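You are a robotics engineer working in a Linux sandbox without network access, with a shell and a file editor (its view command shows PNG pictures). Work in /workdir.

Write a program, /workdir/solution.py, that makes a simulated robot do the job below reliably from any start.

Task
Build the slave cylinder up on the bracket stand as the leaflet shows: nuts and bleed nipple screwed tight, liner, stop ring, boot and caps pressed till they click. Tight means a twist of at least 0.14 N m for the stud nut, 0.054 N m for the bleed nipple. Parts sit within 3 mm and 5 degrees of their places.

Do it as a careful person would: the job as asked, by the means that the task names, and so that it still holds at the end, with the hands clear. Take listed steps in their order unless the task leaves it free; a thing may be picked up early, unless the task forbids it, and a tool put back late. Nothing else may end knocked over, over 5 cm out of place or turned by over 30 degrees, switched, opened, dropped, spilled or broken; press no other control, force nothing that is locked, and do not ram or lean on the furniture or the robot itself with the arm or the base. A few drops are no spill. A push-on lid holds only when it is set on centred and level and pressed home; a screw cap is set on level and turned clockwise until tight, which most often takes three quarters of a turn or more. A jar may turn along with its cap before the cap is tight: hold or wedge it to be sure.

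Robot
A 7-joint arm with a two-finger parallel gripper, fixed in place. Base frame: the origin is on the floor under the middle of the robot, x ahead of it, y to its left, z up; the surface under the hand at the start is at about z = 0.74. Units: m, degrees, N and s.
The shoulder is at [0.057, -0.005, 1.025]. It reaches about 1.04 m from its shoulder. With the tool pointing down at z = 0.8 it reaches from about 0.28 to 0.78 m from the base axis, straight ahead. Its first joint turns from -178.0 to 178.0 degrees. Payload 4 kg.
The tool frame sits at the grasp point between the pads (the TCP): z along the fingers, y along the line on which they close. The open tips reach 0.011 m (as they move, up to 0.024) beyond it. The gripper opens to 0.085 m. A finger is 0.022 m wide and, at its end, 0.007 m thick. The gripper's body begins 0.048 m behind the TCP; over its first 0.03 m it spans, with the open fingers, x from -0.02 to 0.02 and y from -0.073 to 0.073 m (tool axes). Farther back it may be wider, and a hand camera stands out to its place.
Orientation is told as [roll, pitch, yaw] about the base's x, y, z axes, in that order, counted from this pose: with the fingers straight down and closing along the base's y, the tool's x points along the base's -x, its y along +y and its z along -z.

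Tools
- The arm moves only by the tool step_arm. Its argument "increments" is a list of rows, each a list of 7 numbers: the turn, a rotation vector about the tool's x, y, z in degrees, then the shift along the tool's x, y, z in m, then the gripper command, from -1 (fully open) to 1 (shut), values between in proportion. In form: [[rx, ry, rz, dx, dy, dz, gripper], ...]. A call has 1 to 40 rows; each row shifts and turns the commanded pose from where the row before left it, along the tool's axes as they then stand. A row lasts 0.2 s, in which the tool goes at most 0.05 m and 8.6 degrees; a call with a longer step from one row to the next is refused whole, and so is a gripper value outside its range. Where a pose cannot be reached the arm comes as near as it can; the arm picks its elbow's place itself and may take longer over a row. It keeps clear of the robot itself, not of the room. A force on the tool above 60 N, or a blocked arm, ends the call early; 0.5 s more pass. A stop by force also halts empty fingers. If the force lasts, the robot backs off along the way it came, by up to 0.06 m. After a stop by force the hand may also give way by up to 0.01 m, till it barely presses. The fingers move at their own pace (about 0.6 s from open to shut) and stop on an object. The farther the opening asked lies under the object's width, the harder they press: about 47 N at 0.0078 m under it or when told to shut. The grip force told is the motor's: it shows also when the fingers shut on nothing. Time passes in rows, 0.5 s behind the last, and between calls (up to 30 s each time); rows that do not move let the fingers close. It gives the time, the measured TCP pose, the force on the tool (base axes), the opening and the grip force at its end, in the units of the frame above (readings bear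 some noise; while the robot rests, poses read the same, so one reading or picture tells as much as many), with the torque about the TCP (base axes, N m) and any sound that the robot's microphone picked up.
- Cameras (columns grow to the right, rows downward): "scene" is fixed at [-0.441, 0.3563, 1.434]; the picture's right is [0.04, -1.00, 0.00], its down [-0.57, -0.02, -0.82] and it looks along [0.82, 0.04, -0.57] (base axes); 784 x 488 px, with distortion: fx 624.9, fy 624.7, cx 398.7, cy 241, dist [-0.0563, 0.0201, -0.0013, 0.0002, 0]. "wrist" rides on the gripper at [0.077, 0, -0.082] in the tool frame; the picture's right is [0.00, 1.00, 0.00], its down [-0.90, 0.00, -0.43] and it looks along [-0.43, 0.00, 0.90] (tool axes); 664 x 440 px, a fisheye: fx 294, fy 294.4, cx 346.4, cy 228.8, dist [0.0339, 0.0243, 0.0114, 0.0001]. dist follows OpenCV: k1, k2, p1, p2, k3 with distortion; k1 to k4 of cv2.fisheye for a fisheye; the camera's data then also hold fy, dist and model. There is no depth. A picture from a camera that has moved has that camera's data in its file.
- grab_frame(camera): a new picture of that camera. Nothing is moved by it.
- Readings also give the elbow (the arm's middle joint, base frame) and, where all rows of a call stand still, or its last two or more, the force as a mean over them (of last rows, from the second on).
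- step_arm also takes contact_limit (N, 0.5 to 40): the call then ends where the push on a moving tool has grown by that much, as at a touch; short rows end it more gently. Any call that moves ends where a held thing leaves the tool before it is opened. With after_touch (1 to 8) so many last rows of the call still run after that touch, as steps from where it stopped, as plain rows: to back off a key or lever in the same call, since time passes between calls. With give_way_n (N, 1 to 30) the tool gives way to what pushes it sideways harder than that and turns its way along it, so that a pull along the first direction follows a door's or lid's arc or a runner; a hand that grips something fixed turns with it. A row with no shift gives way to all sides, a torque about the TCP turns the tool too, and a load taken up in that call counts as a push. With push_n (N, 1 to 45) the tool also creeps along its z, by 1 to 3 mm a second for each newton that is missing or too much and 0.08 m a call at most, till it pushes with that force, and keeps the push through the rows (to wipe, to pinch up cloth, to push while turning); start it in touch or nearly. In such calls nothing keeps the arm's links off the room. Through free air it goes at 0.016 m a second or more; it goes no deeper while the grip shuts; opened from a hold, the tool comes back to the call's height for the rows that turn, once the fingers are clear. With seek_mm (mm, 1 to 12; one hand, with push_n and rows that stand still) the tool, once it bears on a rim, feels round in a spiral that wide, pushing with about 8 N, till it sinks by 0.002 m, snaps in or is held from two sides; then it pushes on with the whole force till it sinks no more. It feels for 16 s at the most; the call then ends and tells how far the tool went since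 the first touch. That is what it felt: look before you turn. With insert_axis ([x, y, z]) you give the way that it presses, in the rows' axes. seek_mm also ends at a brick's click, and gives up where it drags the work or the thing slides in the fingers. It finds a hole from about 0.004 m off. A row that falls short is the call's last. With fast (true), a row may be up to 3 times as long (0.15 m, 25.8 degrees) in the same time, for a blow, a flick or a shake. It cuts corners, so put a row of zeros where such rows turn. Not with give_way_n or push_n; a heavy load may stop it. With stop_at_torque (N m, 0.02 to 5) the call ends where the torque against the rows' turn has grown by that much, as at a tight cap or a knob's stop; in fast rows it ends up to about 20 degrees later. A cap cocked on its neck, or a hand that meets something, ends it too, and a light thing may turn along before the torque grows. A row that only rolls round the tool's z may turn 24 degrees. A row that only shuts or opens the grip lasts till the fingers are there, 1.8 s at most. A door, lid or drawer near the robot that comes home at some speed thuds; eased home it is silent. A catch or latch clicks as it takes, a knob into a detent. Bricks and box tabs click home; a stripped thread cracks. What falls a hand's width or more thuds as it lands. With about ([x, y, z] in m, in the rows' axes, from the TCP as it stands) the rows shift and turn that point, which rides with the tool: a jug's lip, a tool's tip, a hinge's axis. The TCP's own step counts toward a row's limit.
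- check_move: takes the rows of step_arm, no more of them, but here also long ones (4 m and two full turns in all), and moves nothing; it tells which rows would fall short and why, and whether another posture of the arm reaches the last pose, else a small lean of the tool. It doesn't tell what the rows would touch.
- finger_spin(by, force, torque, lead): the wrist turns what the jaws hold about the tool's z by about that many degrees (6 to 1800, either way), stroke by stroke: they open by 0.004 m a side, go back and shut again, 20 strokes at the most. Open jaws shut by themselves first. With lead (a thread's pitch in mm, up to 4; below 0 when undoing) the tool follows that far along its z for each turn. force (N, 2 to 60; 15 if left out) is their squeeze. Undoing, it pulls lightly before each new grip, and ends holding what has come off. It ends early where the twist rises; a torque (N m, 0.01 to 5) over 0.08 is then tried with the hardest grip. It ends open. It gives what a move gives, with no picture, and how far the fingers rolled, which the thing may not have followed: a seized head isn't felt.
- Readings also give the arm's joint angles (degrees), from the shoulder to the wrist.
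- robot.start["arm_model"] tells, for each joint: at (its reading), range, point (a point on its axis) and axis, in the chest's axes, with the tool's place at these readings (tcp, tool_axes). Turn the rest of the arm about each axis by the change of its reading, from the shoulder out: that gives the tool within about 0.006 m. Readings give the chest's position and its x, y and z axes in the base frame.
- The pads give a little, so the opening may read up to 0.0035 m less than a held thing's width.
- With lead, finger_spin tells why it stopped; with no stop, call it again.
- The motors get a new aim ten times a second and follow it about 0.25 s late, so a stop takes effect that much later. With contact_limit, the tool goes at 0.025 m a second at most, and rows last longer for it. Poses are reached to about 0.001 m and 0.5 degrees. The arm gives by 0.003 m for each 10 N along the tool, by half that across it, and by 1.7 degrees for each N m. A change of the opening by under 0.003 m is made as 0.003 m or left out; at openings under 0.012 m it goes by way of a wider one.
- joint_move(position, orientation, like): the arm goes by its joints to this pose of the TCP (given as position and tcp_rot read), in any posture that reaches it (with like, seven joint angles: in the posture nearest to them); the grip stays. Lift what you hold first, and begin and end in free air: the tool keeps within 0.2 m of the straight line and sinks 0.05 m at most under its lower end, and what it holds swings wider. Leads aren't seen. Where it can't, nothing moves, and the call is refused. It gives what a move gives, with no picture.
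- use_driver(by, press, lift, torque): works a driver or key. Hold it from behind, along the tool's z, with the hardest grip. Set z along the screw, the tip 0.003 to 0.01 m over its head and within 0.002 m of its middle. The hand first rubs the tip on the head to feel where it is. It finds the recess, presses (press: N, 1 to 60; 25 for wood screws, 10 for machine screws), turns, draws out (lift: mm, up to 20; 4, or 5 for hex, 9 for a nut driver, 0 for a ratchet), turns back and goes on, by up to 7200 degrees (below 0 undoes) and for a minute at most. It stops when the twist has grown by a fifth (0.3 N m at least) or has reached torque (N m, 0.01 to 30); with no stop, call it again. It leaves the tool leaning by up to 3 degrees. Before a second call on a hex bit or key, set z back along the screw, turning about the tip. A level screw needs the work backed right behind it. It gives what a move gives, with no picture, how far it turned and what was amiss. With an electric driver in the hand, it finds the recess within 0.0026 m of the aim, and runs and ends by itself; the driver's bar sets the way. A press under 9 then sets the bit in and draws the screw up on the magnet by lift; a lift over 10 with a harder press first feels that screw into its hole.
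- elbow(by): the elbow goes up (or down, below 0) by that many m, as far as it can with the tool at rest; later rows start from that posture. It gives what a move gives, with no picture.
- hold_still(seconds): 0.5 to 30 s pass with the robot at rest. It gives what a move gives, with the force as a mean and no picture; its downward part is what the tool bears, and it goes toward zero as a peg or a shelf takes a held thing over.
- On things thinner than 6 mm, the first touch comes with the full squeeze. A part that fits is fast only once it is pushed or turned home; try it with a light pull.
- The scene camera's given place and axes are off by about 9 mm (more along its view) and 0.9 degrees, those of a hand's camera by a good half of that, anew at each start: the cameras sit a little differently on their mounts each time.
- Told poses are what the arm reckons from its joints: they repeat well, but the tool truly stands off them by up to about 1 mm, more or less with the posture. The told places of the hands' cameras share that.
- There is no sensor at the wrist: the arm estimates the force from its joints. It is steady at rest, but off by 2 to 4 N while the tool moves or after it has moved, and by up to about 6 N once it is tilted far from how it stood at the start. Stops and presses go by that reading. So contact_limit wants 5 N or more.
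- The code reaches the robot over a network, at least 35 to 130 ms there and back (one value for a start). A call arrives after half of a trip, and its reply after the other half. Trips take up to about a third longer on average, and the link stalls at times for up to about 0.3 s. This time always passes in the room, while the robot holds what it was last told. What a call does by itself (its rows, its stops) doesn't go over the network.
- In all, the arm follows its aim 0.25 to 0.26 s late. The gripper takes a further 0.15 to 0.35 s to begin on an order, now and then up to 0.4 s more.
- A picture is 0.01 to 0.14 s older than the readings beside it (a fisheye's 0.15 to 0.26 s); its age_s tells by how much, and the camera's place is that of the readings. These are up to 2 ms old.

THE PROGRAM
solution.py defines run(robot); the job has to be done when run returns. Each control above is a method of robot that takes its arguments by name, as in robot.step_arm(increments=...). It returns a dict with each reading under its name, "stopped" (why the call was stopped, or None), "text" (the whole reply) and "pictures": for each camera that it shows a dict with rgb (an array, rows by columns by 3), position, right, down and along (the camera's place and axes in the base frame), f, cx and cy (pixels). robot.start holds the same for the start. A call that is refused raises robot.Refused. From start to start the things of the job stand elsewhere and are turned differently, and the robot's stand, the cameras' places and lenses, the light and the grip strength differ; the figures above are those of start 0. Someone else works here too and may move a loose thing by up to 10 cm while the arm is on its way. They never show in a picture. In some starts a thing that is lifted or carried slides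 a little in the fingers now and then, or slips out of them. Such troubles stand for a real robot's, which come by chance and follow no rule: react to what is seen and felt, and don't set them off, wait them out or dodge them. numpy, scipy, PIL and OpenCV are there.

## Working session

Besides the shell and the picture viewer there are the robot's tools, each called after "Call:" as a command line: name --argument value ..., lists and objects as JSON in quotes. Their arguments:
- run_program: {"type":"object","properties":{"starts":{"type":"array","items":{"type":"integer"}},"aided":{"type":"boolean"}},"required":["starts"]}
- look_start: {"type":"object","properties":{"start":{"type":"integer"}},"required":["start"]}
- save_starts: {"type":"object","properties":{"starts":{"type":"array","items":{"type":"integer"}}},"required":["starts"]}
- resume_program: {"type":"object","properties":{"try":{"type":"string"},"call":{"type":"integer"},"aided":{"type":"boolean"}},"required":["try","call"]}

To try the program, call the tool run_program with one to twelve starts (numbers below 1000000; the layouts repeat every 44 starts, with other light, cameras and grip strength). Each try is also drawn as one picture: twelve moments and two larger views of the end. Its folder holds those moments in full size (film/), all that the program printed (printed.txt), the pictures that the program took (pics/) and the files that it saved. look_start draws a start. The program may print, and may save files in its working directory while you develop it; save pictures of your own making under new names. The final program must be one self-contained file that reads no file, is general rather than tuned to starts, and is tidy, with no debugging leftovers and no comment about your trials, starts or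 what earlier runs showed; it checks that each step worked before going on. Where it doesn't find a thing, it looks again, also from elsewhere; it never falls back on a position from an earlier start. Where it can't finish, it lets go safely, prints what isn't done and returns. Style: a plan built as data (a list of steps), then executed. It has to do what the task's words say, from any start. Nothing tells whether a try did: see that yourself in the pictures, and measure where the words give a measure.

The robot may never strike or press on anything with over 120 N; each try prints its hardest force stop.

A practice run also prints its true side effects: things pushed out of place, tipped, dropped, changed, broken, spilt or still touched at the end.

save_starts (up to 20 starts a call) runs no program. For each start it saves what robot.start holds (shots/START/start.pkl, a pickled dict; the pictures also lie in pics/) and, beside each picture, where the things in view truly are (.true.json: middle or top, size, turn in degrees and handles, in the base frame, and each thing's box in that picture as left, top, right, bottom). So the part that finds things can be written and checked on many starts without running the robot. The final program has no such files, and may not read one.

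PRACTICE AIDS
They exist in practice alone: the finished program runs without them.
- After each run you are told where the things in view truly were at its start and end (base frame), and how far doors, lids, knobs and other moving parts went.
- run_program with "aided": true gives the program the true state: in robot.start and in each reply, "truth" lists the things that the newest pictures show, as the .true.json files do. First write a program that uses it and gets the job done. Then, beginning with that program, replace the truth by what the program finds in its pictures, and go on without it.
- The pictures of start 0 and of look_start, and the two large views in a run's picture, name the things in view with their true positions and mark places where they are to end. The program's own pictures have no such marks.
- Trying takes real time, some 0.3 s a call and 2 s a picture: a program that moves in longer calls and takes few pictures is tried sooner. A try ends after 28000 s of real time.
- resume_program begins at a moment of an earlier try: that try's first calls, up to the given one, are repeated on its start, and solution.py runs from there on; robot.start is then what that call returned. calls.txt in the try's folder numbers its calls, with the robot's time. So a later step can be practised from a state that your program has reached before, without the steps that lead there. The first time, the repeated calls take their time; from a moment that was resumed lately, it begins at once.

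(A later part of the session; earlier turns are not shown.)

```bash
cd /workdir; cat src/h_kinds.py src/g_find.py
```

```text
# ---------------------------------------------------------------- the parts

ALL_ROUND, SLOPES, FLATS = range(0, 360, 10), (24, 36, 48, 60), range(0, 360, 60)
GENTLE, FIRM = 3., 9.


@dataclass(frozen=True)
class Grip:
    """A part is gripped between two heights above its foot, across its width, the jaws sent squeeze under that.

    spins: the turns about its axis, from closing along its y, at which the jaws may close.
    skew: how far the closing line is turned toward its axis; at 90 the jaws close on its two ends.
    play: how far the pads' middle may be beside the part's. bite: the least share of the zone that the pads must cover.
    """
    zone: tuple
    width: float
    squeeze: float = FIRM
    spins: tuple = ALL_ROUND
    skew: float = 0.
    play: float = 8.
    bite: float = .24


@dataclass(eq=False)
class Kind:
    """What a part looks like, how it may rest and how it is gripped.

    tone: its redness and blueness and its least and most brightness, against the board.
    patch: the inner and outer radius and the height of what shows that colour.
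    ends: its two ends differ. mouth: the radius of a deep hollow in one end, and which end (1 top, -1 foot).
    rolls: it may lie on its side. leans: tilts at which it may lean on the board's edge.
    rocks: a tilt at which it rests on its own rim. spins: the turns about its axis that look different.
    plain: the least quality of a sighting. keyed: it fits one way round only. blocks: its prisms as it stands upright.
    """
    name: str
    shape: Shape
    grip: Grip
    tone: tuple
    patch: tuple
    ends: bool = False
    mouth: tuple = ()
    rolls: bool = False
    leans: tuple = ()
    rocks: tuple = ()
    spins: tuple = (0,)
    plain: float = .2
    keyed: bool = False
    blocks: tuple = ()

    @property
    def skew_grips(self):
        """Further grips for the part on its side: squarely by its ends and, unless it is flat, askew."""
        length, hull, grips = self.shape.height, self.shape.hull, []
        for skew in (90, 75, 105, 60, 120, 45, 135) if length > self.grip.width - 2 else (90,):
            beside, across = (hull @ turn(X * (skew - 90)))[:, 1:].T
            play = 8 if skew == 90 else 10 - abs(beside[[across.argmin(), across.argmax()]]).max()
            span = np.ptp(across)
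            grips.append(Grip((length / 2 - 3, length / 2 + 3), span, max(0, span - length) + GENTLE, skew=skew, play=max(0, play)))
        return grips


def tube(height, inner, outer):
    return Shape(height, [(inner, 0), (outer, 0), (outer, height), (inner, height)])


STEEL, RUBBER = (-.16, .23, -.45, 2), (-.15, .26, -3, -.3)
BOSS = vec(0, -33, 70.4)

GASKET = Kind('gasket', Shape(1.6, lines=joined([flange(1.6), circle(Z * 1.6, 19.7, 50)])),
              Grip((0, 1.6), 50.5, 2.5, (-15, -8, 0, 8, 15, 165, 172, 180, 188, 195)),
              (-.53, .09, -.5, 2), (19, 26, 9), spins=range(0, 360, 3), keyed=True, blocks=((0, 0, 1.6, 25.3), (2, 0, 1.6, 13, 38)))
LINER = Kind('liner', tube(16, 35.6, 40), Grip((6, 16), 79.6), STEEL, (35, 40, 15), leans=(9, 14, 19))
BARREL = Kind('barrel',
              Shape(82.4, [(0, 0), (18.2, 0), (18.2, 82.4), (15.1, 82.4), (15.1, 74.4), (12.8, 74.4), (12.8, 6), (0, 6)],
                    joined([flange(59.2), circle(BOSS, 8.5, 22), circle(BOSS, 5, 14),
                            *(line(vec(x, 28, 65), vec(x, 48, 65), 10) for x in (-4, 4))]), core=(25, 52, 59)),
              Grip((68, 82), 37, FIRM, (70, 80, 90, 100, 110, 250, 260, 270, 280, 290)),
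              (-.17, .12, -.6, 2), (12, 26, 66), spins=range(0, 360, 3), plain=.03, keyed=True,
              blocks=((0, 0, 82.4, 18.2), (0, 0, 59.2, 25), (2, 0, 59.2, 14, 38), (0, -27, 70.4, 8.5, 0, 6), (0, 33, 71, 7, 0, 10)))
WASHER = Kind('washer', tube(2.5, 4.5, 9.5), Grip((0, 2.5), 19), (-.13, -.08, -.3, 2), (0, 9, 9))
NUT = Kind('nut', Shape(6.4, lines=joined([hexagon(13, 0, 6.4), circle(Z * 6.4, 4, 14)]), core=(6.5, 0, 6.4)),
           Grip((0, 6.4), 13, FIRM, FLATS), (-.12, .2, -.7, 2), (0, 7, 12), rolls=True, spins=range(0, 60, 10), plain=.05)
SPRING = Kind('spring', Shape(34, lines=helix(10.8, (.8, 2.4, 9.7, 17, 24.3, 31.6, 33.2)), wire=.7), Grip((14, 34), 23.5, GENTLE),
              (-.09, .14, -1.2, 2), (0, 13, 17), rolls=True, spins=FLATS, plain=.0)
SEAL = Kind('cup seal', Shape(10, [(0, 4), (9.8, 4), (10.5, 0), (12.1, 0), (12, 4.7), (11.6, 10), (0, 10)]), Grip((1, 10), 24, 4.5),
            RUBBER, (0, 12, 8), ends=True, rolls=True, leans=SLOPES, plain=.08)
PISTON = Kind('piston', Shape(26, [(0, 0), (11.9, 0), (12.4, .6), (12.4, 7), (10.8, 7), (10.8, 15.1), (12.4, 15.1), (12.4, 26),
                                   (6.9, 26), (4.5, 20), (4.5, 14), (0, 14)]), Grip((15, 26), 24.6),
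              STEEL, (0, 12, 22), ends=True, mouth=(6.9, 1), rolls=True, leans=SLOPES, plain=.1)
RING = Kind('stop ring', tube(8, 7.7, 14.7), Grip((0, 8), 29.2), (.03, -.52, -1.2, 2), (0, 14, 8), rolls=True, leans=SLOPES)
NIPPLE = Kind('bleed nipple',
              Shape(28, [(0, 0), (3, 0), (4.5, 2), (4.5, 9.4), (0, 9.4), (0, 18.8), (2.4, 18.8), (2.4, 22.4), (3.3, 24),
                         (3.3, 26.2), (1.8, 28), (0, 28)], hexagon(12.1, 9.4, 18.8), core=(6, 9.4, 18.8)),
              Grip((10, 18.5), 13, FIRM, range(0, 360, 30), bite=.5), (-.1, -.2, -.9, 2), (0, 8, 8), ends=True, rolls=True, leans=(62, 76),
              spins=(0, 30), plain=.0, blocks=((0, 0, 18.8, 6.5), (0, 0, 28, 3.3)))
CAP = Kind('red cap', Shape(12, [(0, 9), (4.1, 9), (4.1, 0), (6.2, 0), (6.2, 9.9), (4.6, 12), (0, 12)]), Grip((1, 10), 12.5, GENTLE),
           (.85, .18, -2.5, 2), (0, 7, 8), ends=True, mouth=(4.1, -1), rolls=True, leans=SLOPES, rocks=(135,))
ROD = Kind('rod', Shape(74, [(0, 0), (3.9, 0), (3.9, 74), (0, 74)]), Grip((54, 74), 8), (-.13, .17, -.45, 2), (0, 4, 73), rolls=True, plain=.0)
BOOT = Kind('boot', Shape(36, [(18.5, 0), (21.9, 0), (21.9, 10.1), (21.1, 13.4), (19.5, 16.4), (17, 22.2), (13.4, 29), (7.9, 32.2),
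                               (7.9, 36), (4.1, 36), (4.1, 30), (18.5, 10)]), Grip((1, 10), 43.8, 6),
            RUBBER, (0, 21, 14), ends=True, leans=(14, 24, 34), rocks=(116,))
TIP = Kind('blue tip', Shape(16, [(0, 10), (4.1, 10), (4.1, 0), (7.4, 0), (7.8, 11.8), (6.6, 15), (0, 16)]), Grip((2, 12), 15.5),
           (-.66, .72, -1.5, 2), (0, 8, 10), ends=True, mouth=(4.1, -1), rolls=True, leans=SLOPES, rocks=(134, 170), plain=.3)
CRISP = (LINER, WASHER, NUT, PISTON, RING, ROD)
PLAINEST_FIRST = (GASKET, LINER, BARREL, BOOT, RING, CAP, TIP, PISTON, SEAL, WASHER, SPRING, ROD, NIPPLE, NUT)




# ---------------------------------------------------------------- finding the parts

@dataclass
class Sighting:
    """A part's pose as fitted to pictures: score sums the evidence, quality is its mean, lead is over other attitudes."""
    pose: Pose
    attitude: str
    score: float = 0.
    quality: float = 0.
    lead: float = 0.


FREEDOM = {'standing': moves(0, 1, 5), 'lying': lambda pose: np.vstack([moves(0, 1, 5)(pose), [0, 0, 0, *pose.z]]),
           'leaning': moves(0, 1, 2, 3, 4, 5)}


def rate(shape, views, pose, shifts=np.zeros((1, 3))):
    """The evidence of the views for the shape at this pose after each shift, and the edge points in sight."""
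    score = count = 0
    for view in views:
        points, tangents = shape.outline(pose.local(view.pose.t))
        evidence, seen = view.support(pose(points), tangents @ pose.R.T, shifts)
        score, count = score + evidence, count + seen
    return score, count


def broad(supports):
    """The supports without the small holders."""
    return [p for p in supports if p[5] + min(p[6:8]) > 30]


def beneath(supports, height):
    """The supports without those that stand far above this height: a part may lie under them."""
    return [p for p in supports if p[2] < height + 30]


def likeness(kind, tones):
    """How like a part's colour these tones are, from 0 to 1."""
    redness, blueness, darkest, brightest = kind.tone
    off = norm((tones[..., :2] - (redness, blueness)) * (1, .45)) / math.hypot(redness, .45 * blueness)
    return np.exp(-3 * off ** 2) * (tones[..., 2] > darkest) * (tones[..., 2] < brightest)


def colour_peaks(kind, patch, views, board, supports, count):
    """The places where the views show most of a patch of the part's colour and size: (place, how much)."""
    box, pixel = (-480, 560, -280, 190), 2.5
    places, like, weight = board(grid(box, pixel)), 0, .3
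    beside, above = distances(places, broad(supports))
    inner, outer, height = patch
    places[..., 2] += height - np.where(beside < 0, above, np.inf).min(0).reshape(places.shape[:2])
    for view in views:
        tones, shown = plan_view(view, view.tones, places)
        shown = shown * np.minimum(1, (300 / norm(places - view.pose.t)) ** 4)
        like, weight = like + shown * likeness(kind, tones), weight + shown
    radius = norm(grid((-outer - 10, outer + 11, -outer - 10, outer + 11), pixel))
    spot, rest = (radius >= inner) & (radius <= outer), (radius < inner - 4) | ((radius > outer + 4) & (radius < outer + 10))
    response = cv2.filter2D(like / weight, -1, spot / spot.sum() - rest / rest.sum())
    peaks = []
    for _ in range(count):
        peak = places[np.unravel_index(response.argmax(), response.shape)]
        if response.max() > .05:
            peaks.append((peak, response.max()))
        response[norm(places - peak) < 10 + outer / 2] = 0
    return peaks


def attitudes(kind, place, reach, supports):
    """The ways in which a part may rest within reach of this place: (attitude, pose)."""
    shape = kind.shape
    beside, above = (column[:, 0] for column in distances(place * (1, 1, 0), supports if shape.height < 30 else broad(supports)))
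    floor = max(-above[beside < -shape.radius - 8])
    levels = {round(level, 1) for level in -above[beside < reach] if floor - .1 < level < BOARD_LEVEL + BRACKET_TOP + 1}
    ends = (0, 180) if kind.ends else (0,)
    ways = [('standing', level, tilt, 0) for level in levels for tilt in ends]
    if kind.rolls:
        ways += [('lying', level, 90, way) for level in levels for way in range(0, 180 * len(ends), 15)]
    ways += [('leaning', level, tilt, way) for level in levels for tilt in kind.rocks for way in range(0, 360, 30)]
    if ((beside < shape.radius + 8) & (-above > floor + 1)).any():
        ways += [('leaning', floor, tilt - end, way) for tilt in kind.leans for end in ends for way in range(0, 360, 24)]
    for attitude, level, tilt, way in ways:
        for spin in kind.spins if attitude == 'standing' or shape.wire else (90,):
            R = turn(Z * way) @ turn(Y * tilt) @ turn(Z * spin)
            yield attitude, Pose((*place[:2], level - (shape.hull @ R[2]).min()), R)


def on_bracket(place):
    return -15 < place[2] - BOARD_LEVEL - BRACKET_TOP < 25


def tumbled(kind, views, place, shifts):
    """The likeliest sightings of a part that may lie at any tilt and height, as it does when it has fallen on the bracket."""
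    shape = kind.shape
    step = 15 if kind.keyed else np.clip(250 / max(shape.radius, shape.height / 2), 7, 22)
    turns = [turn(heading(way) * tilt) @ turn(Z * spin)
             for tilt in np.arange(0, 46 if kind.keyed else 181 if kind.ends else 91, step) for spin in kind.spins[::2]
             for way in np.linspace(0, 360, 2 + int(360 / step * math.sin(math.radians(tilt))))[1:]]
    turns.sort(key=lambda R: -sum(rate(shape, [view], Pose(place, R), shifts)[0].max() for view in views[:2 - kind.keyed]))
    shifts = (shifts + Z * np.arange(-12, 12.1, 1.2)[:, None, None]).reshape(-1, 3)
    for R in turns[:24]:
        scores, _ = rate(shape, views, Pose(place, R), shifts)
        yield Sighting(Pose(place + shifts[scores.argmax()], R), 'leaning', scores.max())


def rests(shape, pose, supports):
    """Whether a shape at this pose has a support under its middle and does not lie in the board or the stand."""
    hull = pose(shape.hull)
    beside, above = distances((*pose.t[:2], hull[:, 2].min()), supports)
    return ((beside < 4) & (abs(above) < 4)).any() and np.maximum(*distances(hull, broad(supports))).min() > -4


def right_way_round(kind, views, pose):
    """The evidence of the views that the part's hollow end is where this pose has it: that end shows darker than its rim."""
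    score = 0
    for view, end in itertools.product(views, (-1, 1) if kind.mouth else ()):
        radius, hollow_end = kind.mouth
        rings = [circle(Z * end * kind.shape.height / 2, radius * share, 16)[0] for share in (.25, .5, .7, 1.25)]
        if end * unit(view.pose.t - pose.t) @ pose.z > .3 and view.sees(pose(vec(*rings))).mean() > .95:
            light = np.log(view.sample(view.project(pose(vec(*rings)))).clip(0).sum(2) + 20)
            score += 20 * end * hollow_end * np.clip(np.median(light[3]) - np.percentile(light[:3], 20) - .3, -.1, .5)
    return score


def refine(shape, views, attitude, pose):
    """Fits a pose to the views; with several views the fit allows for a little error in their height."""
    pose, rise = fit_pose(views, shape.outline, pose, FREEDOM[attitude], (3, 2, 2)), 0
    if len(views) > 1 and attitude != 'leaning':
        rise = np.clip(fit_pose(views, shape.outline, pose, moves(0, 1, 2), (3, 2)).t[2] - pose.t[2], -1, 1)
        pose = fit_pose(views, shape.outline, pose + Z * rise, FREEDOM[attitude], (2, 2))
    score, count = rate(shape, views, pose)
    return Sighting(pose + -Z * max(0, rise - .3), attitude, score[0], score[0] / max(count, 25))


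def examine(kind, views, place, reach, supports, expected=None, fallen=False):
    """The best of all ways in which the part may rest within reach of this place; one like the expected pose is favoured."""
    pixel = min(norm(view.pose.t - place) for view in views) / 200
    shifts, trials = grid((-reach, reach + .1, -reach, reach + .1), pixel).reshape(-1, 3), []
    supports = beneath(supports, place[2]) if fallen else supports
    for attitude, pose in attitudes(kind, place, reach, supports):
        scores, _ = rate(kind.shape, views, pose, shifts)
        trials.append(Sighting(pose + shifts[scores.argmax()], attitude, scores.max()))
    trials = [trial for trial in trials if rests(kind.shape, trial.pose, supports)]
    if fallen and len(views) > 1 and on_bracket(place):
        trials += tumbled(kind, views, place, shifts)
    trials.sort(key=lambda trial: -trial.score)
    if not trials:
        return Sighting(Pose(place), 'standing', quality=-1)

    def alike(first, second):
        apart = angle(first.x, second.x) if kind.keyed else angle(first.z, second.z)
        return (apart if kind.ends or kind.keyed else min(apart, 180 - apart)) < 35

    others = [trial for trial in trials if not alike(trial.pose, trials[0].pose)]
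    fits = [refine(kind.shape, views, trial.attitude, trial.pose) for trial in trials[:5] + others[:3]]
    for fit in fits:
        fit.score -= (3 + .08 * abs(fit.score)) * (fit.attitude == 'leaning')
        fit.score += right_way_round(kind, views, fit.pose) + 10 * bool(expected and alike(fit.pose, expected))
    best = max(fits, key=lambda fit: fit.score)
    best.quality -= .1 * (fallen and on_bracket(best.pose.t))
    best.lead = best.score - max([fit.score for fit in fits if not alike(fit.pose, best.pose)], default=-99)
    return best
```

```bash
cd /workdir; cat src/i_cell.py
```

```text
# ---------------------------------------------------------------- getting about and looking

CAMERA = vec(78, 0, -82)
ARM_BASE = prism(Pose(), *SHOULDER[:2], 1080, 50)
SURVEY = ((-210, -60, 220, 180), (-210, -60, 220, 90), (60, -40, 170, 90),
          (300, -20, 220, 90), (400, -60, 220, 0), (300, -130, 220, -50))
SURVEY_AGAIN = ((-300, -110, 170, 130), (-130, -140, 170, 0), (-60, 20, 190, 180), (110, 20, 190, 0), (60, -170, 170, 180),
                (260, -150, 150, 180), (420, -150, 150, 90), (400, 20, 150, 90))
LOOKS = np.array([turn(heading(way) * tilt) @ axes(-Z, heading(side)) for side in range(0, 360, 15)
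                  for tilt, ways in ((0, 1), (12, 8), (24, 12), (36, 12)) for way in range(0, 360, 360 // ways)])


@dataclass(eq=False)
class Part:
    """The part for a step, and what is known of it.

    seen: where it was last. mistaken: where something else was taken for it. barred: directions in which the hand
    did not get to it. sure: it was plain how it lay when it was taken. laid: the pose in which the hand then laid it down.
    handled: the hand has had it, so it may have fallen.
    """
    step: 'Step'
    seen: Sighting = None
    mistaken: list = field(default_factory=list)
    fitted: bool = False
    barred: list = field(default_factory=list)
    sure: bool = False
    laid: Pose = None
    handled: bool = False

    @property
    def kind(self):
        return self.step.kind

    def prisms(self):
        pose, shape = self.seen.pose, self.kind.shape
        foot = pose * Pose(-Z * shape.height / 2)
        if self.kind.blocks and pose.z[2] > .9:
            return [prism(foot, *block) for block in self.kind.blocks]
        rise = abs(pose.z[2])
        run = math.sqrt(max(0, 1 - rise ** 2))
        frame = Pose(pose.t, axes(Z, pose.z + 1e-6 * X))
        top = shape.height / 2 * rise + shape.radius * run
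        return [prism(frame, 0, 0, top, shape.radius * rise, shape.height / 2 * run, shape.radius * (1 - rise))]


class Cell:
    """The robot at the bench, with what it has seen of the bench."""

    def __init__(self, robot, plan):
        self.arm = Arm(robot)
        self.mount, self.wood = Pose(), 0
        self.board = self.stand = self.leaflet = None
        self.held = self.grip = self.hold = self.load = self.origin = None
        self.parts = [Part(step) for step in plan]

    def supports(self):
        return board_prisms(self.board) + stand_prisms(self.stand)

    def prisms(self, *without):
        parts = [part for part in self.parts if part.seen and part not in without]
        return self.supports() + [self.leaflet, ARM_BASE] + [p for part in parts for p in part.prisms()]

    def mounted_edges(self, eye):
        """The edges of the stand, and of the barrel once it is on, that show from eye; all in the stand's frame."""
        points, tangents = stand_edges(eye)
        mounted = [part for part in self.parts if part.fitted]
        screens = stand_prisms(self.stand) + [p for part in mounted for p in part.prisms()]
        sight = self.stand(points[:, None] + unit(eye - points)[:, None] * np.arange(4, 130, 6)[:, None])
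        shown = np.maximum(*distances(sight, screens)).min(0).reshape(len(points), -1).min(1) > -.3
        edges = [(points[shown], tangents[shown])]
        for pose in (self.stand.inverse() * part.seen.pose for part in mounted if part.kind is BARREL):
            points, tangents = BARREL.shape.outline(pose.local(eye))
            shown = pose(points)[:, 2] > BRACKET_TOP
            edges.append((pose(points[shown]), tangents[shown] @ pose.R.T))
        return joined(edges)

    def look(self):
        view = View(self.arm.picture(), self.arm.pose, self.arm.gap, self.mount)
        view.board, view.wood = self.board, self.wood
        return view

    def holding(self):
        return self.arm.squeeze > 1.2 and 2 < self.arm.gap < self.grip.width + 2.5

    def go(self, *goals, **options):
        """Moves through the goals, and goes on where the robot takes a thing for lost that is not."""
        arm = self.arm
        for rest in (goals, *[goals[-1:]] * 3):
            if arm.move(*rest, **options):
                return
            if 'left the tool' not in arm.stopped or self.held and not self.holding():
                break
        raise Trouble(f'a move was stopped: {arm.stopped}')

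    def travel(self, goal, opening=None):
        """Goes to a pose in free air, directly or else by way of a pose high over the bench."""
        high = Pose(vec(*self.stand.t[:2], BOARD_LEVEL + 300), axes(-Z, -self.stand.t * (1, 1, 0)))
        if not (self.cross(goal, opening) or self.cross(high) and self.cross(goal, opening)):
            raise Trouble('there is no clear way')

    def cross(self, goal, opening=None):
        """Goes to a pose by the lowest way that clears everything. False if there is none."""
        arm, prisms, start = self.arm, self.prisms(), self.arm.aim
        gaps = np.linspace(arm.gap, arm.gap if opening is None else opening, 5)
        arrival = (goal,) if opening is None else (opening, goal)

        def clear(poses, gaps, margin):
            return all(clearance(pose, gap, prisms, self.load) > margin for pose in poses for gap in set(gaps))

        def straight(low, high, gap):
            count = math.ceil(max(norm(high.t - low.t) / 8, angle(high.x, low.x) / 4, angle(high.z, low.z) / 3, 1))
            margin = min(4, clearance(low, gap, prisms, self.load) - .5)
            return clear((between(low, high, (k + 1) / count) for k in range(count)), [gap], margin)

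        if (norm(goal.t - start.t) < 70 and max(angle(goal.x, start.x), angle(goal.z, start.z)) < 20
                and clear([start], gaps, 3) and straight(start, goal, gaps[-1])):
            self.go(*arrival, still=2)
            return True
        for height in BOARD_LEVEL + vec(0, 75, 110, 145, 180, 220, 270, 330):
            up, over = raised(start, height), raised(goal, height)
            if up is None or over is None:
                continue
            first, last = posture(up), posture(over)
            count = math.ceil((abs(last - first) / (2, 2, 3, 3, 5, 5, 10)).max()) + 2
            if (clear(map(tool_pose, np.linspace(first, last, count)), gaps[:1], 18) and clear([over], gaps, 6)
                    and straight(start, up, gaps[0]) and straight(goal, over, gaps[-1])):
                if norm(up.t - start.t) > 1:
                    self.go(up)
                if not arm.swing(over):
                    return False
                self.go(*arrival, still=2)
                return True
        return False

    def viewpoint(self, target, side=None, standoff=55., past=()):
        """A tool pose that shows the target from near, the camera toward side if that is given; None if it is hidden."""
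        options, prisms, screens = [], self.prisms(), self.prisms(*past)
        tilts = np.degrees(np.arccos(np.minimum(1, -LOOKS[:, 2, 2])))
        toward = unit(LOOKS @ (CAMERA - Z * standoff))
        costs = tilts / 25 + np.arccos(np.clip(LOOKS[:, :, 0] @ self.arm.aim.x, -1, 1)) / 3
        if side is not None:
            costs += 5 * np.arccos(np.clip(toward @ unit(side), -1, 1))
        for farther in (0, 20, 45, 80, 130, 200):
            options += [(cost + farther / 25, R, standoff + farther) for cost, R in zip(costs, LOOKS)]
        for _, R, distance in sorted(options, key=lambda option: option[0]):
            pose = Pose(target - R[:, 2] * distance, R)
            if posture(pose) is not None and in_sight(pose(CAMERA), target, screens) and clearance(pose, WIDE, prisms, self.load) > 12:
                return pose
        return None

    def look_down(self, frame, x, y, height, side):
        """A picture from high above a place of the frame, the camera toward side."""
        pose = raised(Pose(frame((x, y, height)), axes(-Z, frame.R @ heading(side))), 0)
        if pose is None:
            pose = raised(Pose(frame((x, y, height)), axes(-Z, frame.R @ heading(side / 2))), 0)
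        if self.leaflet:
            self.travel(pose, WIDE if self.load is None else None)
        elif self.arm.swing(pose):
            self.go(WIDE, pose)
        else:
            raise Trouble('there is no way to a view of the bench')
        return self.look()

    def survey(self):
        """Finds the stand, calibrates the camera on board and stand, and looks for all parts."""
        arm = self.arm
        stand, _ = locate_stand(View(arm.reply['pictures']['wrist'], arm.pose, arm.gap, self.mount))
        for attempt in range(6):
            side = min((0, 180), key=lambda b: angle(stand.R @ heading(b), arm.pose.x))
            view = self.look_down(stand, 30, -60, 280, side)
            expected, (stand, share) = stand, locate_stand(view)
            if share > .15 and norm(stand.t - expected.t) < 40:
                break
            if share < .1:
                stand = Pose((*heading(50 - 50 * (attempt % 3))[:2] * 550, BOARD_LEVEL), turn(Z * (-40 - 50 * (attempt % 3))))
        else:
            raise Trouble('the stand is not to be seen')
        views = [view] + [self.look_down(stand, *place) for place in SURVEY]
        self.mount, self.board, self.stand = calibrate(views, self.mount, None, stand)
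        if min(match(views, board_edges, self.board), match(views, stand_edges, self.stand)) < .45:
            raise Trouble('board and stand do not fit their outlines')
        self.wood = wood_colour(views, self.board)
        for view in views:
            view.board, view.wood = self.board, self.wood
        self.leaflet = locate_leaflet(views, self.board)
        for part in sorted(self.parts, key=lambda part: PLAINEST_FIRST.index(part.kind)):
            part.seen = self.search(part, views)

    def move_stand(self, stand):
        for part in self.parts:
            if part.fitted:
                part.seen.pose = stand * self.stand.inverse() * part.seen.pose
        self.stand = stand

    def find_stand(self):
        """Looks for the stand anew from high above."""
        for side in (0, 180, 90, -90):
            view = self.look_down(self.stand, 30, -60, 280, side)
            stand = sought(view, self.mounted_edges, locate_stand(view)[0], 15)
            if match([view], self.mounted_edges, stand) > .4:
                return self.move_stand(stand + Z * (self.board.t[2] - stand.t[2]))
        raise Trouble('the stand is not to be seen')

    def search(self, part, views):
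        """The best sighting of the part in the views, at a place that no other part takes."""
        kind, supports, found = part.kind, self.supports(), []
        taken = [p for other in self.parts if other is not part and other.seen for p in other.prisms()] + [self.leaflet]

        def free(place):
            return np.maximum(*distances(place, taken)).min() > -1 and all(norm((place - old)[:2]) > 15 for old in part.mistaken)

        def leads(patch):
            peaks = colour_peaks(kind, patch, views, self.board, supports, 6)
            if part.handled:
                low = colour_peaks(kind, patch, views, self.board, beneath(supports, BOARD_LEVEL), 6)
                peaks += [peak for peak in low if all(norm(peak[0] - other[0]) > 4 for other in peaks)]
            peaks = sorted((peak for peak in peaks if free(peak[0] - 3 * Z)), key=lambda peak: -peak[1])[:7]
            return [(10, *peak) for peak in peaks] + [(10 + kind.shape.height / 3, *peak) for peak in peaks[:1]]

        toppled = leads((0, 4, 6)) if kind is ROD and part.handled else []
        for reach, peak, colour in [(35, *lead[1:]) for lead in toppled[:3]] + leads(kind.patch):
            showing = sorted((view for view in views if view.sees(peak)), key=lambda view: norm(view.pose.t - peak))
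            showing = [view for view in showing if not part.handled or in_sight(view.pose.t, peak, supports + taken)] or showing
            seen = showing and examine(kind, showing[:3], peak, reach, supports, None, part.handled)
            if seen and seen.quality > kind.plain - .1 and (not part.handled or free(seen.pose.t)):
                found.append((seen.quality + 2 * colour, seen))
                if seen.quality > 2 * kind.plain + .05:
                    break
        return max(found, key=lambda pair: pair[0], default=(0, None))[1]

    def find(self, part):
        """Looks for a part: around its last place, then all over the bench from two sets of viewpoints."""
        rounds = [SURVEY, SURVEY_AGAIN]
        if part.seen:
            x, y, _ = self.board.local(part.seen.pose.t)
            rounds.insert(0, [(x, min(y, 0), 150, side) for side in (0, 90, 180)])
        part.seen = None
        for places in rounds:
            views = [self.look_down(self.board, *place) for place in places]
            part.seen = self.search(part, views)
            if part.seen:
                return
        part.mistaken = []
        raise Lost(f'the {part.kind.name} is not to be seen')

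    def inspect(self, part):
        """Looks at a part from near, and from more sides till it is plain how it rests. False if it is not there."""
        kind, views = part.kind, []
        along = unit(part.seen.pose.z * (1, 1, 0) + 1e-3 * self.arm.aim.x)
        first = None if part.seen.attitude == 'standing' else along + Z
        for side in (first, Z - along, np.cross(along, Z) + Z / 2, np.cross(Z, along) + Z / 2):
            top = part.seen.pose.t + Z * max(0, kind.shape.height / 2 - 15)
            pose = self.viewpoint(top, side, 45, past=[part])
            if pose is None:
                return False
            self.travel(pose, WIDE)
            views.append(self.look())
            seen = examine(kind, views, part.seen.pose.t, 6, self.supports(), part.laid, part.handled)
            if seen.quality >= kind.plain:
                part.seen = seen
                if seen.lead > 10 and (len(views) > 1 or seen.attitude == 'standing' and not on_bracket(seen.pose.t)):
                    break
            elif len(views) > 1 and seen.quality < kind.plain - .15:
                break
        return seen.quality >= kind.plain

    def locate(self, part):
        """Makes sure where a part is and how it rests."""
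        for searched in range(5):
            if part.seen and part.seen.attitude != 'fallen':
                if self.inspect(part):
                    return
                if searched:
                    part.mistaken.append(part.seen.pose.t)
            part.laid = None
            self.find(part)
        raise Lost(f'the {part.kind.name} is not to be made out')
```

```bash
cd /workdir; sed -n 1,215p src/k_work.py
```

```text
# ---------------------------------------------------------------- handling the parts

class Handler(Cell):
    """The robot as it takes parts up and sets them down."""

    def lower(self, goal, step=1.):
        """Goes slowly to a pose till something is in the way; tells how far short of it the hand stays."""
        arm = self.arm
        for _ in range(3):
            before = arm.pose.t
            if arm.move(goal, step=step, contact_limit=5):
                return 0
            if 'force' not in arm.stopped and self.held and not self.holding():
                raise Trouble(f'a move was stopped: {arm.stopped}')
            if norm(arm.pose.t - before) < 1:
                break
        return norm(goal.t - arm.pose.t)

    def grasp_for(self, part, grip, goal):
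        loose = [other for other in self.parts if other.seen and not other.fitted and other is not part]
        avoided = [p for other in loose for p in other.prisms()] + [self.leaflet]
        return choose_grasp(part, grip, goal, self.prisms(part, *loose), avoided)

    def way_out(self, part):
        """The shift that brings a part out from under the bracket or the flange of a barrel; none if it is not under them."""
        hull = part.seen.pose(part.kind.shape.hull)
        eaves = [p for p in self.prisms(part) if hull[:, 2].max() + 5 < p[2] < BOARD_LEVEL + 110]
        if not eaves or np.maximum(*distances(hull, eaves)).min() > 1:
            return Z * 0
        shifts = (heading(way) * far for far in range(4, 60, 4) for way in range(0, 360, 30))
        return next((shift for shift in shifts if distances(hull + shift, eaves)[0].min() > 4), Z * 0)

    def take(self, part, grasp):
        """Hovers over a part, looks once more from there, grips it and lifts it."""
        kind, grip, pose = part.kind, grasp.grip, part.seen.pose
        rise = Z * (lift_needed(pose * grasp.hold, grip.width - 4, part.prisms()) + HOVER)
        part.barred += [(pose * grasp.hold).z] * 2
        self.travel(pose * grasp.hold + rise, grasp.opening)
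        del part.barred[-2:]
        view = self.look()
        pose = fit_pose([view], kind.shape.outline, pose, moves(0, 1, 5))
        score, count = rate(kind.shape, [view], pose)
        if score[0] < (kind.plain - .1) * count or norm(pose.t - part.seen.pose.t) > 3:
            raise Trouble(f'the {kind.name} is no longer where it was')
        tool, aside = pose * grasp.hold, self.way_out(part)
        self.go(tool + rise)
        if self.lower(tool, 2) > 1.5:
            part.barred.append(tool.z)
            raise Trouble(f'something is in the way of the {kind.name}')
        self.go(max(0, grip.width - grip.squeeze), still=1)
        self.held, self.grip, self.hold, self.load = part, grip, grasp.hold, grasp.hold.local(kind.shape.hull[::3])
        if not self.holding():
            raise Trouble(f'the {kind.name} is not gripped')
        part.sure, part.seen, part.laid, part.barred = part.seen.lead > 10, None, None, []
        self.origin, self.arm.clicked, part.handled = pose, False, True
        self.go(tool + Z * 10, tool + (Z * 10 + aside), tool + (rise + aside), step=15)

    def hover(self, pose):
        """Carries the held part to above this pose, clear of everything, and returns how far above."""
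        rise = lift_needed(pose * self.hold, self.arm.gap, self.prisms(), self.load) + 20
        self.travel(pose * self.hold + Z * rise)
        if not self.holding():
            raise Trouble(f'the {self.held.kind.name} slipped out')
        return rise

    def shows_in_hand(self, view, shifts):
        """How well a view shows the held part after each of these shifts from its place between the pads."""
        kind, pose = self.held.kind, view.tool * self.hold.inverse()
        spins = NIPPLE.spins if kind is NIPPLE else (0,)
        rated = [rate(kind.shape, [view], pose * spun(spin) + view.tool.y * y, shifts) for spin in spins for y in (-.4, 0, .4)]
        return np.max([scores / max(count, 25) for scores, count in rated], 0)

    def check_hold(self, view):
        """Makes sure by eye that the part is where it should be between the pads, and the right way up.
        Follows a hexagon that has rolled from its corners onto its flats, a part with crisp edges that is a little off,
        and a keyed part that has turned."""
        kind, pose = self.held.kind, view.tool * self.hold.inverse()
        if kind is NIPPLE and self.arm.gap < kind.grip.width:
            shifts = np.arange(-4.5, 4.6, .3)[:, None] * unit(np.cross(Z, view.tool.y))
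            pose += shifts[self.shows_in_hand(view, shifts).argmax()]
            self.hold = pose.inverse() * view.tool
        slides = np.arange(-12, 12.1, .4)
        quality = self.shows_in_hand(view, slides[:, None] * unit(np.cross(pose.t - view.pose.t, view.tool.y)))
        if quality.max() > max(.1, quality[abs(slides) < 1.7].max() + .2):
            raise Trouble(f'the {kind.name} has slid in the fingers')
        if right_way_round(kind, [view], pose) < -6:
            self.hold = Pose(R=turn(X * 180)) * self.hold
            raise Trouble(f'the {kind.name} is upside down')
        if kind in CRISP and tilt(view.tool) < 35:
            shift = fit_pose([view], kind.shape.outline, pose, moves(0, 1)).t - pose.t
            self.hold = (pose + shift * min(1, 2 / max(norm(shift), 1))).inverse() * view.tool
        if kind.keyed:
            turned = fit_pose([view], kind.shape.outline, pose, moves(0, 1, 5), (6, 4, 2, 2))
            score, count = rate(kind.shape, [view], turned)
            if angle(turned.x, pose.x) > 1.5 and score[0] > .15 * count:
                self.hold = turned.inverse() * view.tool

    def let_go(self):
        """Opens the jaws and draws them up and off the part."""
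        arm, part = self.arm, self.held
        part.seen = Sighting(arm.aim * self.hold.inverse(), 'standing')
        self.held = self.load = None
        self.go(min(WIDE, self.grip.width + 6))
        self.go(arm.aim + Z * (lift_needed(arm.aim, self.grip.width - 4, part.prisms()) + 8), step=15)

    def spare_spots(self, part):
        """Three free spots of the board, well apart and in easy reach."""
        things = [p for p in self.prisms(part) if p[2] > self.board.t[2] + 1]
        places, spots = self.board(grid((-90, 361, -170, 21), 30)).reshape(-1, 3), []
        merit = np.minimum(distances(places, things)[0].min(0), 80) - abs(norm(places[:, :2]) - 500) / 10
        for _ in range(3):
            spots.append(places[merit.argmax()])
            merit[norm(places - spots[-1]) < 100] -= 40
        return spots

    def spare_places(self, part, attitude):
        """A goal on free spots where the part stands upright, or lies on its side, best so that it can be stood up next."""
        kind, prisms = part.kind, self.prisms(part)
        tipped = np.eye(3) if attitude == 'standing' else turn(Y * 90)
        height = -(kind.shape.hull @ tipped[2]).min()
        poses = [Pose(spot + Z * height, turn(Z * a) @ tipped) for spot in self.spare_spots(part) for a in range(0, 360, 24)]
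        if attitude == 'standing':
            return Goal(poses, (.2, 6 if kind.shape.height < kind.grip.width - 2 else 3))
        tools = [pose * spun(180) * holds(kind, kind.grip, 55)[0][1] + Z * 12 for pose in poses]
        costs = [0 if strain(tool, 20) is not None and lift_needed(tool, WIDE / 2, prisms) < 1 else 6 for tool in tools]
        return Goal(poses + [pose * spun(180) for pose in poses], (.2, 5), costs=costs * 2)

    def set_down(self, pose):
        """Sets the held part down on the board."""
        part, tool = self.held, pose * self.hold
        self.hover(pose)
        self.lower(tool)
        self.let_go()
        part.seen.attitude, part.laid = 'standing' if abs(pose.z[2]) > .9 else 'lying', pose if part.sure else None

    def nudge(self, part):
        """Pushes a part toward free room with the shut jaws."""
        arm, shove = self.arm, choose_shove(part, self.prisms(part))
        if not shove:
            raise Trouble(f'the {part.kind.name} cannot be gripped where it is')
        tool, shift = shove
        self.travel(tool + Z * 40, 0)
        if self.lower(tool, 2) < 3:
            arm.move(arm.aim + (shift + unit(shift) * 7), step=2, contact_limit=8)
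            part.seen.pose += unit(shift) * max(0, (arm.pose.t - tool.t) @ unit(shift) - 7)
            self.go(arm.aim + unit(shift) * -4)
        self.go(arm.aim + Z * 40)
        part.barred = []

    def lay_anew(self, part):
        """Takes a part and sets it down again, upright if that can be done and else on its side; failing both, nudges it."""
        kind = part.kind
        tries = [(replace(kind.grip, spins=ALL_ROUND) if kind.rolls else kind.grip, 'standing')]
        if kind.rolls:
            tries += [(grip, 'lying') for grip in [tries[0][0]] + kind.skew_grips * bool(abs(part.seen.pose.z[2]) < .8)]
        for grip, attitude in tries:
            grasp = self.grasp_for(part, grip, self.spare_places(part, attitude))
            if grasp:
                self.take(part, grasp)
                return self.set_down(grasp.release)
        self.nudge(part)

    def free_hand(self):
        """After a mishap: sets down what the hand still holds, and lifts the hand clear."""
        arm, part = self.arm, self.held
        arm.aim = arm.pose
        if part and self.holding():
            rise = lift_needed(arm.aim, arm.gap, self.prisms(part), self.load) + 10
            if not arm.move(arm.aim + Z * rise, step=4, contact_limit=12):
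                return self.let_go()
            for attitude in ('standing', 'lying'):
                goal = self.spare_places(part, attitude)
                found = letting_go(self.grip, self.hold, reachable(goal, self.hold), goal.drop, self.prisms(part))
                if found:
                    return self.set_down(found[1])
            return self.set_down(self.origin)
        if part and not part.seen:
            part.seen = Sighting(Pose((*arm.pose.t[:2], BOARD_LEVEL)), 'fallen')
        self.held = self.load = None
        self.go(min(WIDE, arm.gap + 6))
        self.go(arm.aim + Z * (lift_needed(arm.aim, arm.gap, self.prisms(), margin=10) + 5), step=15)


# ---------------------------------------------------------------- fitting the parts

class Fitter(Handler):
    """The robot as it sets the parts in, fastens them and checks them."""

    def fitted(self, kind):
        return next((part for part in self.parts if part.kind is kind and part.fitted), None)

    def seat(self, part):
        """The pose in which a part is to end: on the stand, moved as far as the guiding part is off its own seat."""
        guide = self.fitted(part.step.guide)
        frame = Pose(guide.seen.pose.t, self.stand.R) * guide.step.seat.inverse() if guide else self.stand
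        return frame * part.step.seat

    def take_bearings(self, part, view):
        """Refits the stand and the part's guide to a view, which counts for less where the hand lies low and hides them.
        False if the stand had to be looked for anew."""
        stand = fit_pose([view], self.mounted_edges, self.stand, moves(0, 1, 5), (6, 3, 2, 2))
        shift, low = norm(stand(SMALL_BORE) - self.stand(SMALL_BORE)), tilt(view.tool) > 35
        if match([view], self.mounted_edges, stand) < .3 or low and shift > 4.5:
            self.find_stand()
            return False
        guide = self.fitted(part.step.guide)
        trust = .15 if low else 1 if shift > 2.5 or self.held and part.kind in CRISP else .5
        if guide:
            pose, back = stand * self.stand.inverse() * guide.seen.pose, self.stand * stand.inverse()
            pose = back * fit_pose([view], guide.kind.shape.outline, pose, moves(0, 1), (3, 2, 2))
            guide.seen.pose = between(guide.seen.pose, pose, trust / 2 if guide.kind is BARREL else 1)
        self.move_stand(between(self.stand, stand, trust))
        return True

    def work_in(self, goal, slack, tries=3):
```

```bash
cd /workdir; sed -n 215,440p src/k_work.py; cat src/l_plan.py
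```

```text
    def work_in(self, goal, slack, tries=3):
        """Lowers the held part; where it bears on a rim, feels round for the opening."""
        arm = self.arm
        self.lower(goal)
        for _ in range(tries):
            if arm.pose.t[2] - goal.t[2] > slack and not arm.clicked:
                arm.aim = arm.pose
                arm.move(still=5, push_n=5, seek_mm=3, insert_axis=(-Z @ arm.aim.R).tolist())
                arm.aim = arm.pose

    def set_in(self, part, release):
        """Carries the held part over its seat, lowers it till it is guided, and lets go."""
        arm, step, release = self.arm, part.step, self.seat(part).inverse() * release
        for _ in range(3):
            rise = self.hover(self.seat(part) * release)
            view = self.look()
            self.check_hold(view)
            if self.take_bearings(part, view):
                break
        else:
            raise Trouble('the stand is not to be made out')
        tool, slack = self.seat(part) * release * self.hold, step.drop[1] + 1.2 - release.t[2]
        self.go(tool + Z * (rise - 8), still=3)
        if step.thrust:
            self.work_in(tool, slack + 1, 1)
            self.bear_down(Pose((*arm.pose.t[:2], tool.t[2] - 25), tool.R), step.thrust)
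        else:
            self.work_in(tool, slack)
        short = arm.pose.t[2] - tool.t[2]
        if step.thrust:
            self.go(tool + Z * max(0, short))
        if (short > slack and not arm.clicked) or not self.holding():
            raise Trouble(f'the {part.kind.name} does not go in')
        self.let_go()

    def bring(self, part):
        """Takes a part from where it rests to its seat, by way of the board if it has to be turned over."""
        step = part.step
        for _ in range(6):
            self.locate(part)
            grasp = self.grasp_for(part, part.kind.grip, Goal([self.seat(part) * spun(a) for a in step.spins], step.drop, step.slant))
            if grasp:
                self.take(part, grasp)
                return self.set_in(part, grasp.release)
            self.lay_anew(part)
        raise Trouble(f'the {part.kind.name} cannot be brought upright')

    def upright(self, place, gaps, spins, *without):
        """The easiest pose with the fingers straight down and their tips at a place, or as near above it as there is
        room for at these openings, closing at one of these turns on the stand."""
        prisms, options = self.prisms(*without), []
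        for spin in spins:
            tool = Pose(place + Z * tip_reach(gaps[0]), self.stand.R @ turn(Z * spin) @ FINGERS_DOWN)
            lift = max(lift_needed(tool, gap, prisms, margin=.5) for gap in gaps)
            cost = strain(tool + Z * lift, 30)
            if cost is not None:
                options.append((cost + lift + angle(tool.x, self.arm.aim.x) / 180, tool + Z * lift))
        if not options:
            raise Trouble('the hand cannot reach there')
        return min(options, key=lambda option: option[0])[1]

    def bear_down(self, tool, most):
        """Comes down toward a pose and pushes harder till something clicks or the push is the most allowed."""
        arm, resting = self.arm, self.arm.force
        self.lower(tool)
        for _ in range(35):
            push, off = arm.force - resting, arm.pose.t - tool.t
            if arm.clicked or push[2] > most or off[2] < 1:
                break
            aside = .15 * (push - np.clip(push, -2, 2)) - .5 * (off - np.clip(off, -.5, .5))
            arm.move(arm.aim + vec(*aside[:2], -2), still=1)

    def push(self, tool, height, gap, most):
        """Bears down on a pose from this height with the empty jaws, and tells how far short of it that ends."""
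        self.travel(tool + Z * height, gap)
        self.bear_down(tool, most)
        short = self.arm.pose.t[2] - tool.t[2]
        self.go(tool + Z * height)
        return short

    def press(self, part, gap):
        """Presses a part home with the finger tips this far apart, till it clicks."""
        top = self.seat(part).t + Z * part.kind.shape.height / 2
        if not self.arm.clicked:
            self.push(self.upright(top, [gap], range(0, 360, 15), part) + -Z * 20, 40, gap, 50)
        if not self.arm.clicked:
            raise Trouble(f'the {part.kind.name} does not click')

    def level(self, part, gap):
        """Pushes lightly on a wide part from changing sides, first across the way it was held, till it lies level."""
        top, across = self.seat(part).t + Z * part.kind.shape.height / 2, bearing(self.arm.aim.y @ self.stand.R)
        for spin, force in zip(across + vec(0, 0, 90, 45, 135, 0), (15, 28, 20, 25, 25, 32)):
            tool = self.upright(top, [gap], (spin, spin + 180), part)
            self.travel(tool + Z * 35, gap)
            if self.lower(tool + -Z * 4) < 7.5:
                return self.go(tool + Z * 35)
            self.bear_down(tool, force)
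            self.go(tool + Z * 35)
        raise Trouble(f'the {part.kind.name} lies askew')

    def sink(self, part):
        """Makes sure with the finger tips that a part has gone down the bore, and helps it if it sticks in the mouth."""
        barrel = self.fitted(BARREL)
        mouth = barrel.seen.pose.t + Z * (BARREL.shape.height / 2 - 4)
        tool = self.upright(mouth, [0], range(0, 360, 15), *self.parts)
        if self.push(tool, part.kind.shape.height + 12, 0, 12) > 2:
            raise Trouble(f'the {part.kind.name} sticks in the bore')

    def screw(self, part, stroke, tips, travel, pitch, torque):
        """Runs a part down its thread in strokes about its axis, pressing it lightly, then tightens it.
        The spinning fingers slip over a seated hexagon that they hold by its corners, so a slow whole stroke tries it too."""
        arm, grip = self.arm, part.kind.grip
        shut, wide = grip.width - 4, grip.width + 6
        foot = self.seat(part).t - Z * part.kind.shape.height / 2
        first = bearing(part.step.seat.t - SMALL_BORE) + stroke / 2
        start = self.upright(foot + Z * tips, [grip.width], (first, first + 180), part)
        self.travel(start + Z * (travel + 14), wide)
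        if self.lower(start) > 2:
            raise Trouble(f'something is in the way of the {part.kind.name}')
        strokes = math.ceil(travel / pitch * 6)
        for done in range(5, strokes + 25, 5):
            self.go(*(wide, start, shut, start * spun(stroke) + -Z * .95) * 5)
            arm.aim += Z * (arm.pose.t[2] - arm.aim.t[2] - .5)
            if arm.gap < grip.width - 2.5:
                raise Trouble(f'the {part.kind.name} is not on its thread')
            if done > strokes - 6:
                self.go(wide, start * spun(stroke / 2 - 15))
                arm.read(arm.robot.finger_spin(by=30, lead=pitch, torque=torque))
                arm.aim, arm.opening = arm.pose, arm.gap
            if done > strokes + 5 and 'torque' not in arm.stopped:
                self.go(wide, start, grip.width - 40 * torque, still=2)
                arm.move(*(start * spun(a) for a in range(2, stroke + 1, 2)), stop_at_torque=torque)
            if 'torque' in arm.stopped:
                return self.go(wide, arm.aim + Z * 25)
        raise Trouble(f'the {part.kind.name} does not get tight')

    def height_over_seat(self, part, side):
        """Looks at a part's seat from this side, and tells how far above it the part shows best and how well."""
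        shape, barrel, found = part.kind.shape, self.fitted(BARREL), []
        for _ in range(2):
            top = self.seat(part).t + Z * shape.height / 2
            pose = self.viewpoint(top, side, 45, past=[part, barrel][:1 + bool(part.step.guide)])
            if pose is None:
                raise Trouble(f'the seat of the {part.kind.name} is hidden')
            self.travel(pose, WIDE)
            view = self.look()
            if self.take_bearings(part, view):
                break
        if part.kind is GASKET:  # the bracket under it has the same outline, so its colour has to show too
            tones, shown = plan_view(view, view.tones, circle(top, sum(GASKET.patch[:2]) / 2)[0][None])
            if likeness(GASKET, tones)[shown].sum() <= .8 * shown.sum():
                return 0, 0
        eye = view.pose.t
        known = self.stand(self.mounted_edges(self.stand.local(eye))[0])
        for height, spin in itertools.product(range(-2, 16), (0,) if part.kind.keyed else part.kind.spins):
            pose = self.seat(part) * spun(spin) + Z * height
            points, tangents = shape.outline(pose.local(eye))
            points, tangents = pose(points), tangents @ pose.R.T
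            telling = (norm(points[:, None] - known).min(1) > 2.5) & (self.stand.local(points)[:, 2] > BRACKET_TOP - 3)
            if barrel:
                telling &= ~BARREL.shape.hides(barrel.seen.pose.local(points), barrel.seen.pose.local(eye), np.arange(1, 80, 3.))
            scores, count = view.support(points[telling], tangents[telling], grid((-.5, .6, -.5, .6), .5).reshape(-1, 3))
            found.append((scores.max() / max(count, 25) - abs(height) / 100, height))
        return max(found)[::-1]

    def shows_on_seat(self, part, most):
        """Whether a part shows no more than this far above its seat, from any of three sides."""
        for side in (None, Z - self.arm.aim.x, Z + self.arm.aim.y):
            height, quality = self.height_over_seat(part, side)
            if height <= most and quality > (.3 if part.kind.shape.radius > 30 else .1):
                return True
        return False

    def check(self, part):
        """Makes sure by eye that a part is down on its seat."""
        if not self.shows_on_seat(part, 3):
            raise Trouble(f'the {part.kind.name} is not seen on its seat')

    def straighten(self, part):
        """Shuts the jaws round a part's seat from two sides, which sets the part upright if it leans or hangs there.
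        False if they find nothing."""
        grip = part.kind.grip
        wide, foot = min(WIDE, grip.width + 22), self.seat(part).t - Z * part.kind.shape.height / 2
        found = False
        for first in grip.spins[:1] if part.kind.keyed else (0, 90):
            tool = self.upright(foot + Z * (grip.zone[0] + 1), [grip.width, wide], (first, first + 180), part)
            self.travel(tool + Z * 30, wide)
            if self.lower(tool, 2) < 8:
                self.go(grip.width - min(grip.squeeze, 4.5), still=1)
                found |= self.arm.squeeze > 1.2
            self.go(wide, tool + Z * 30)
        return found

    def is_set_in(self, part):
        """Whether a part is on or over its seat after a mishap."""
        return norm((part.seen.pose.t - self.seat(part).t)[:2]) < 30 and (self.straighten(part) or self.shows_on_seat(part, 15))

    def fit(self, part):
        """Does a part's step. After a mishap it frees the hand, looks again and goes on from what it finds."""
        finishes, mishaps = [], []
        while len(mishaps) < 8 and sum(isinstance(mishap, Lost) for mishap in mishaps) < 2:
            try:
                if mishaps:
                    self.free_hand()
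                if not (mishaps and part.seen and self.is_set_in(part)):
                    self.bring(part)
                    finishes = []
                part.seen.pose = self.seat(part) + Z * min(8, part.step.drop[1])
                finishes = finishes or list(part.step.finish)
                while finishes:
                    finishes[0](self, part)
                    del finishes[0]
                part.seen.pose, part.fitted = self.seat(part), True
                return
            except Trouble as trouble:
                print(f'Mishap: {trouble}.')
                mishaps.append(trouble)
        raise Trouble(f'the {part.kind.name} could not be fitted')


# ---------------------------------------------------------------- the plan

@dataclass
class Step:
    """Fitting a part.

    place: where its foot ends, in the stand's frame. drop: how far above that it may be let go, at least and at most.
    finish: what fastens and checks it. guide: the fitted part that it goes in or on. spins: the turns about its axis that will do.
    thrust: the push with which it is pressed on while it is still held. slant: how far the fingers may lean as they set it in.
    """
    kind: Kind
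    place: tuple
    drop: tuple
    finish: tuple
    guide: Kind = None
    spins: tuple = range(0, 360, 15)
    thrust: float = 0.
    slant: float = 95.

    @property
    def seat(self):
        return Pose(vec(*self.place) + Z * self.kind.shape.height / 2)


def bore(height, x=0., y=0.):
    return SMALL_BORE[0] + x, SMALL_BORE[1] + y, height


def clicked(gap):
    return functools.partial(Fitter.press, gap=gap)


def levelled(gap):
    return functools.partial(Fitter.level, gap=gap)


def screwed(**how):
    return functools.partial(Fitter.screw, **how)


SEEN, SUNK = Fitter.check, Fitter.sink
NUT_TIGHT = screwed(stroke=60, tips=2.4, travel=6.6, pitch=1.25, torque=.2)
NIPPLE_TIGHT = screwed(stroke=44, tips=12, travel=3.2, pitch=1, torque=.11)

PLAN = [
    Step(GASKET, bore(BRACKET_TOP), (.5, 9), [SEEN], spins=(0,)),
    Step(LINER, (*BIG_BORE[:2], 52.2), (1, 8), [levelled(65), clicked(65), SEEN]),
    Step(BARREL, bore(17.2), (-.5, 14), [SEEN], spins=(0,)),
    *(Step(WASHER, bore(76.4, x), (.3, 8), [SEEN]) for x in STUDS),
    *(Step(NUT, bore(78.9, x), (6, 8), [NUT_TIGHT], spins=(30, 210)) for x in STUDS),
    Step(SPRING, bore(23.2), (35, 72), [SUNK], BARREL),
    Step(SEAL, bore(57), (25, 39.5), [SUNK], BARREL, slant=25),
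    Step(PISTON, bore(66.6), (1, 20), [SUNK, SEEN], BARREL),
    Step(RING, bore(95), (.5, 4), [clicked(0), SEEN], BARREL),
    Step(NIPPLE, bore(78.6, y=BOSS[1]), (3, 4.6), [NIPPLE_TIGHT], BARREL),
    Step(CAP, bore(98, y=BOSS[1]), (2, 8), [clicked(0), SEEN], BARREL),
    Step(ROD, bore(79), (1, 19), [SEEN], BARREL),
    Step(BOOT, bore(91.8), (2, 18), [clicked(10.5), SEEN], ROD),
    Step(TIP, bore(142.4), (0, 2), [clicked(0), SEEN], BARREL, thrust=40, slant=55),
]


def run(robot):
    fitter = Fitter(robot, PLAN)
    try:
        fitter.survey()
        for part in fitter.parts:
            fitter.fit(part)
    except (Trouble, robot.Refused) as trouble:
        print(f'Stopped: {trouble}.')
    if fitter.leaflet:
        with contextlib.suppress(Trouble, robot.Refused):
            fitter.free_hand()
    left = [part.kind.name for part in fitter.parts if not part.fitted]
    print('Not fitted: ' + ', '.join(left) if left else 'The slave cylinder is built.')
```

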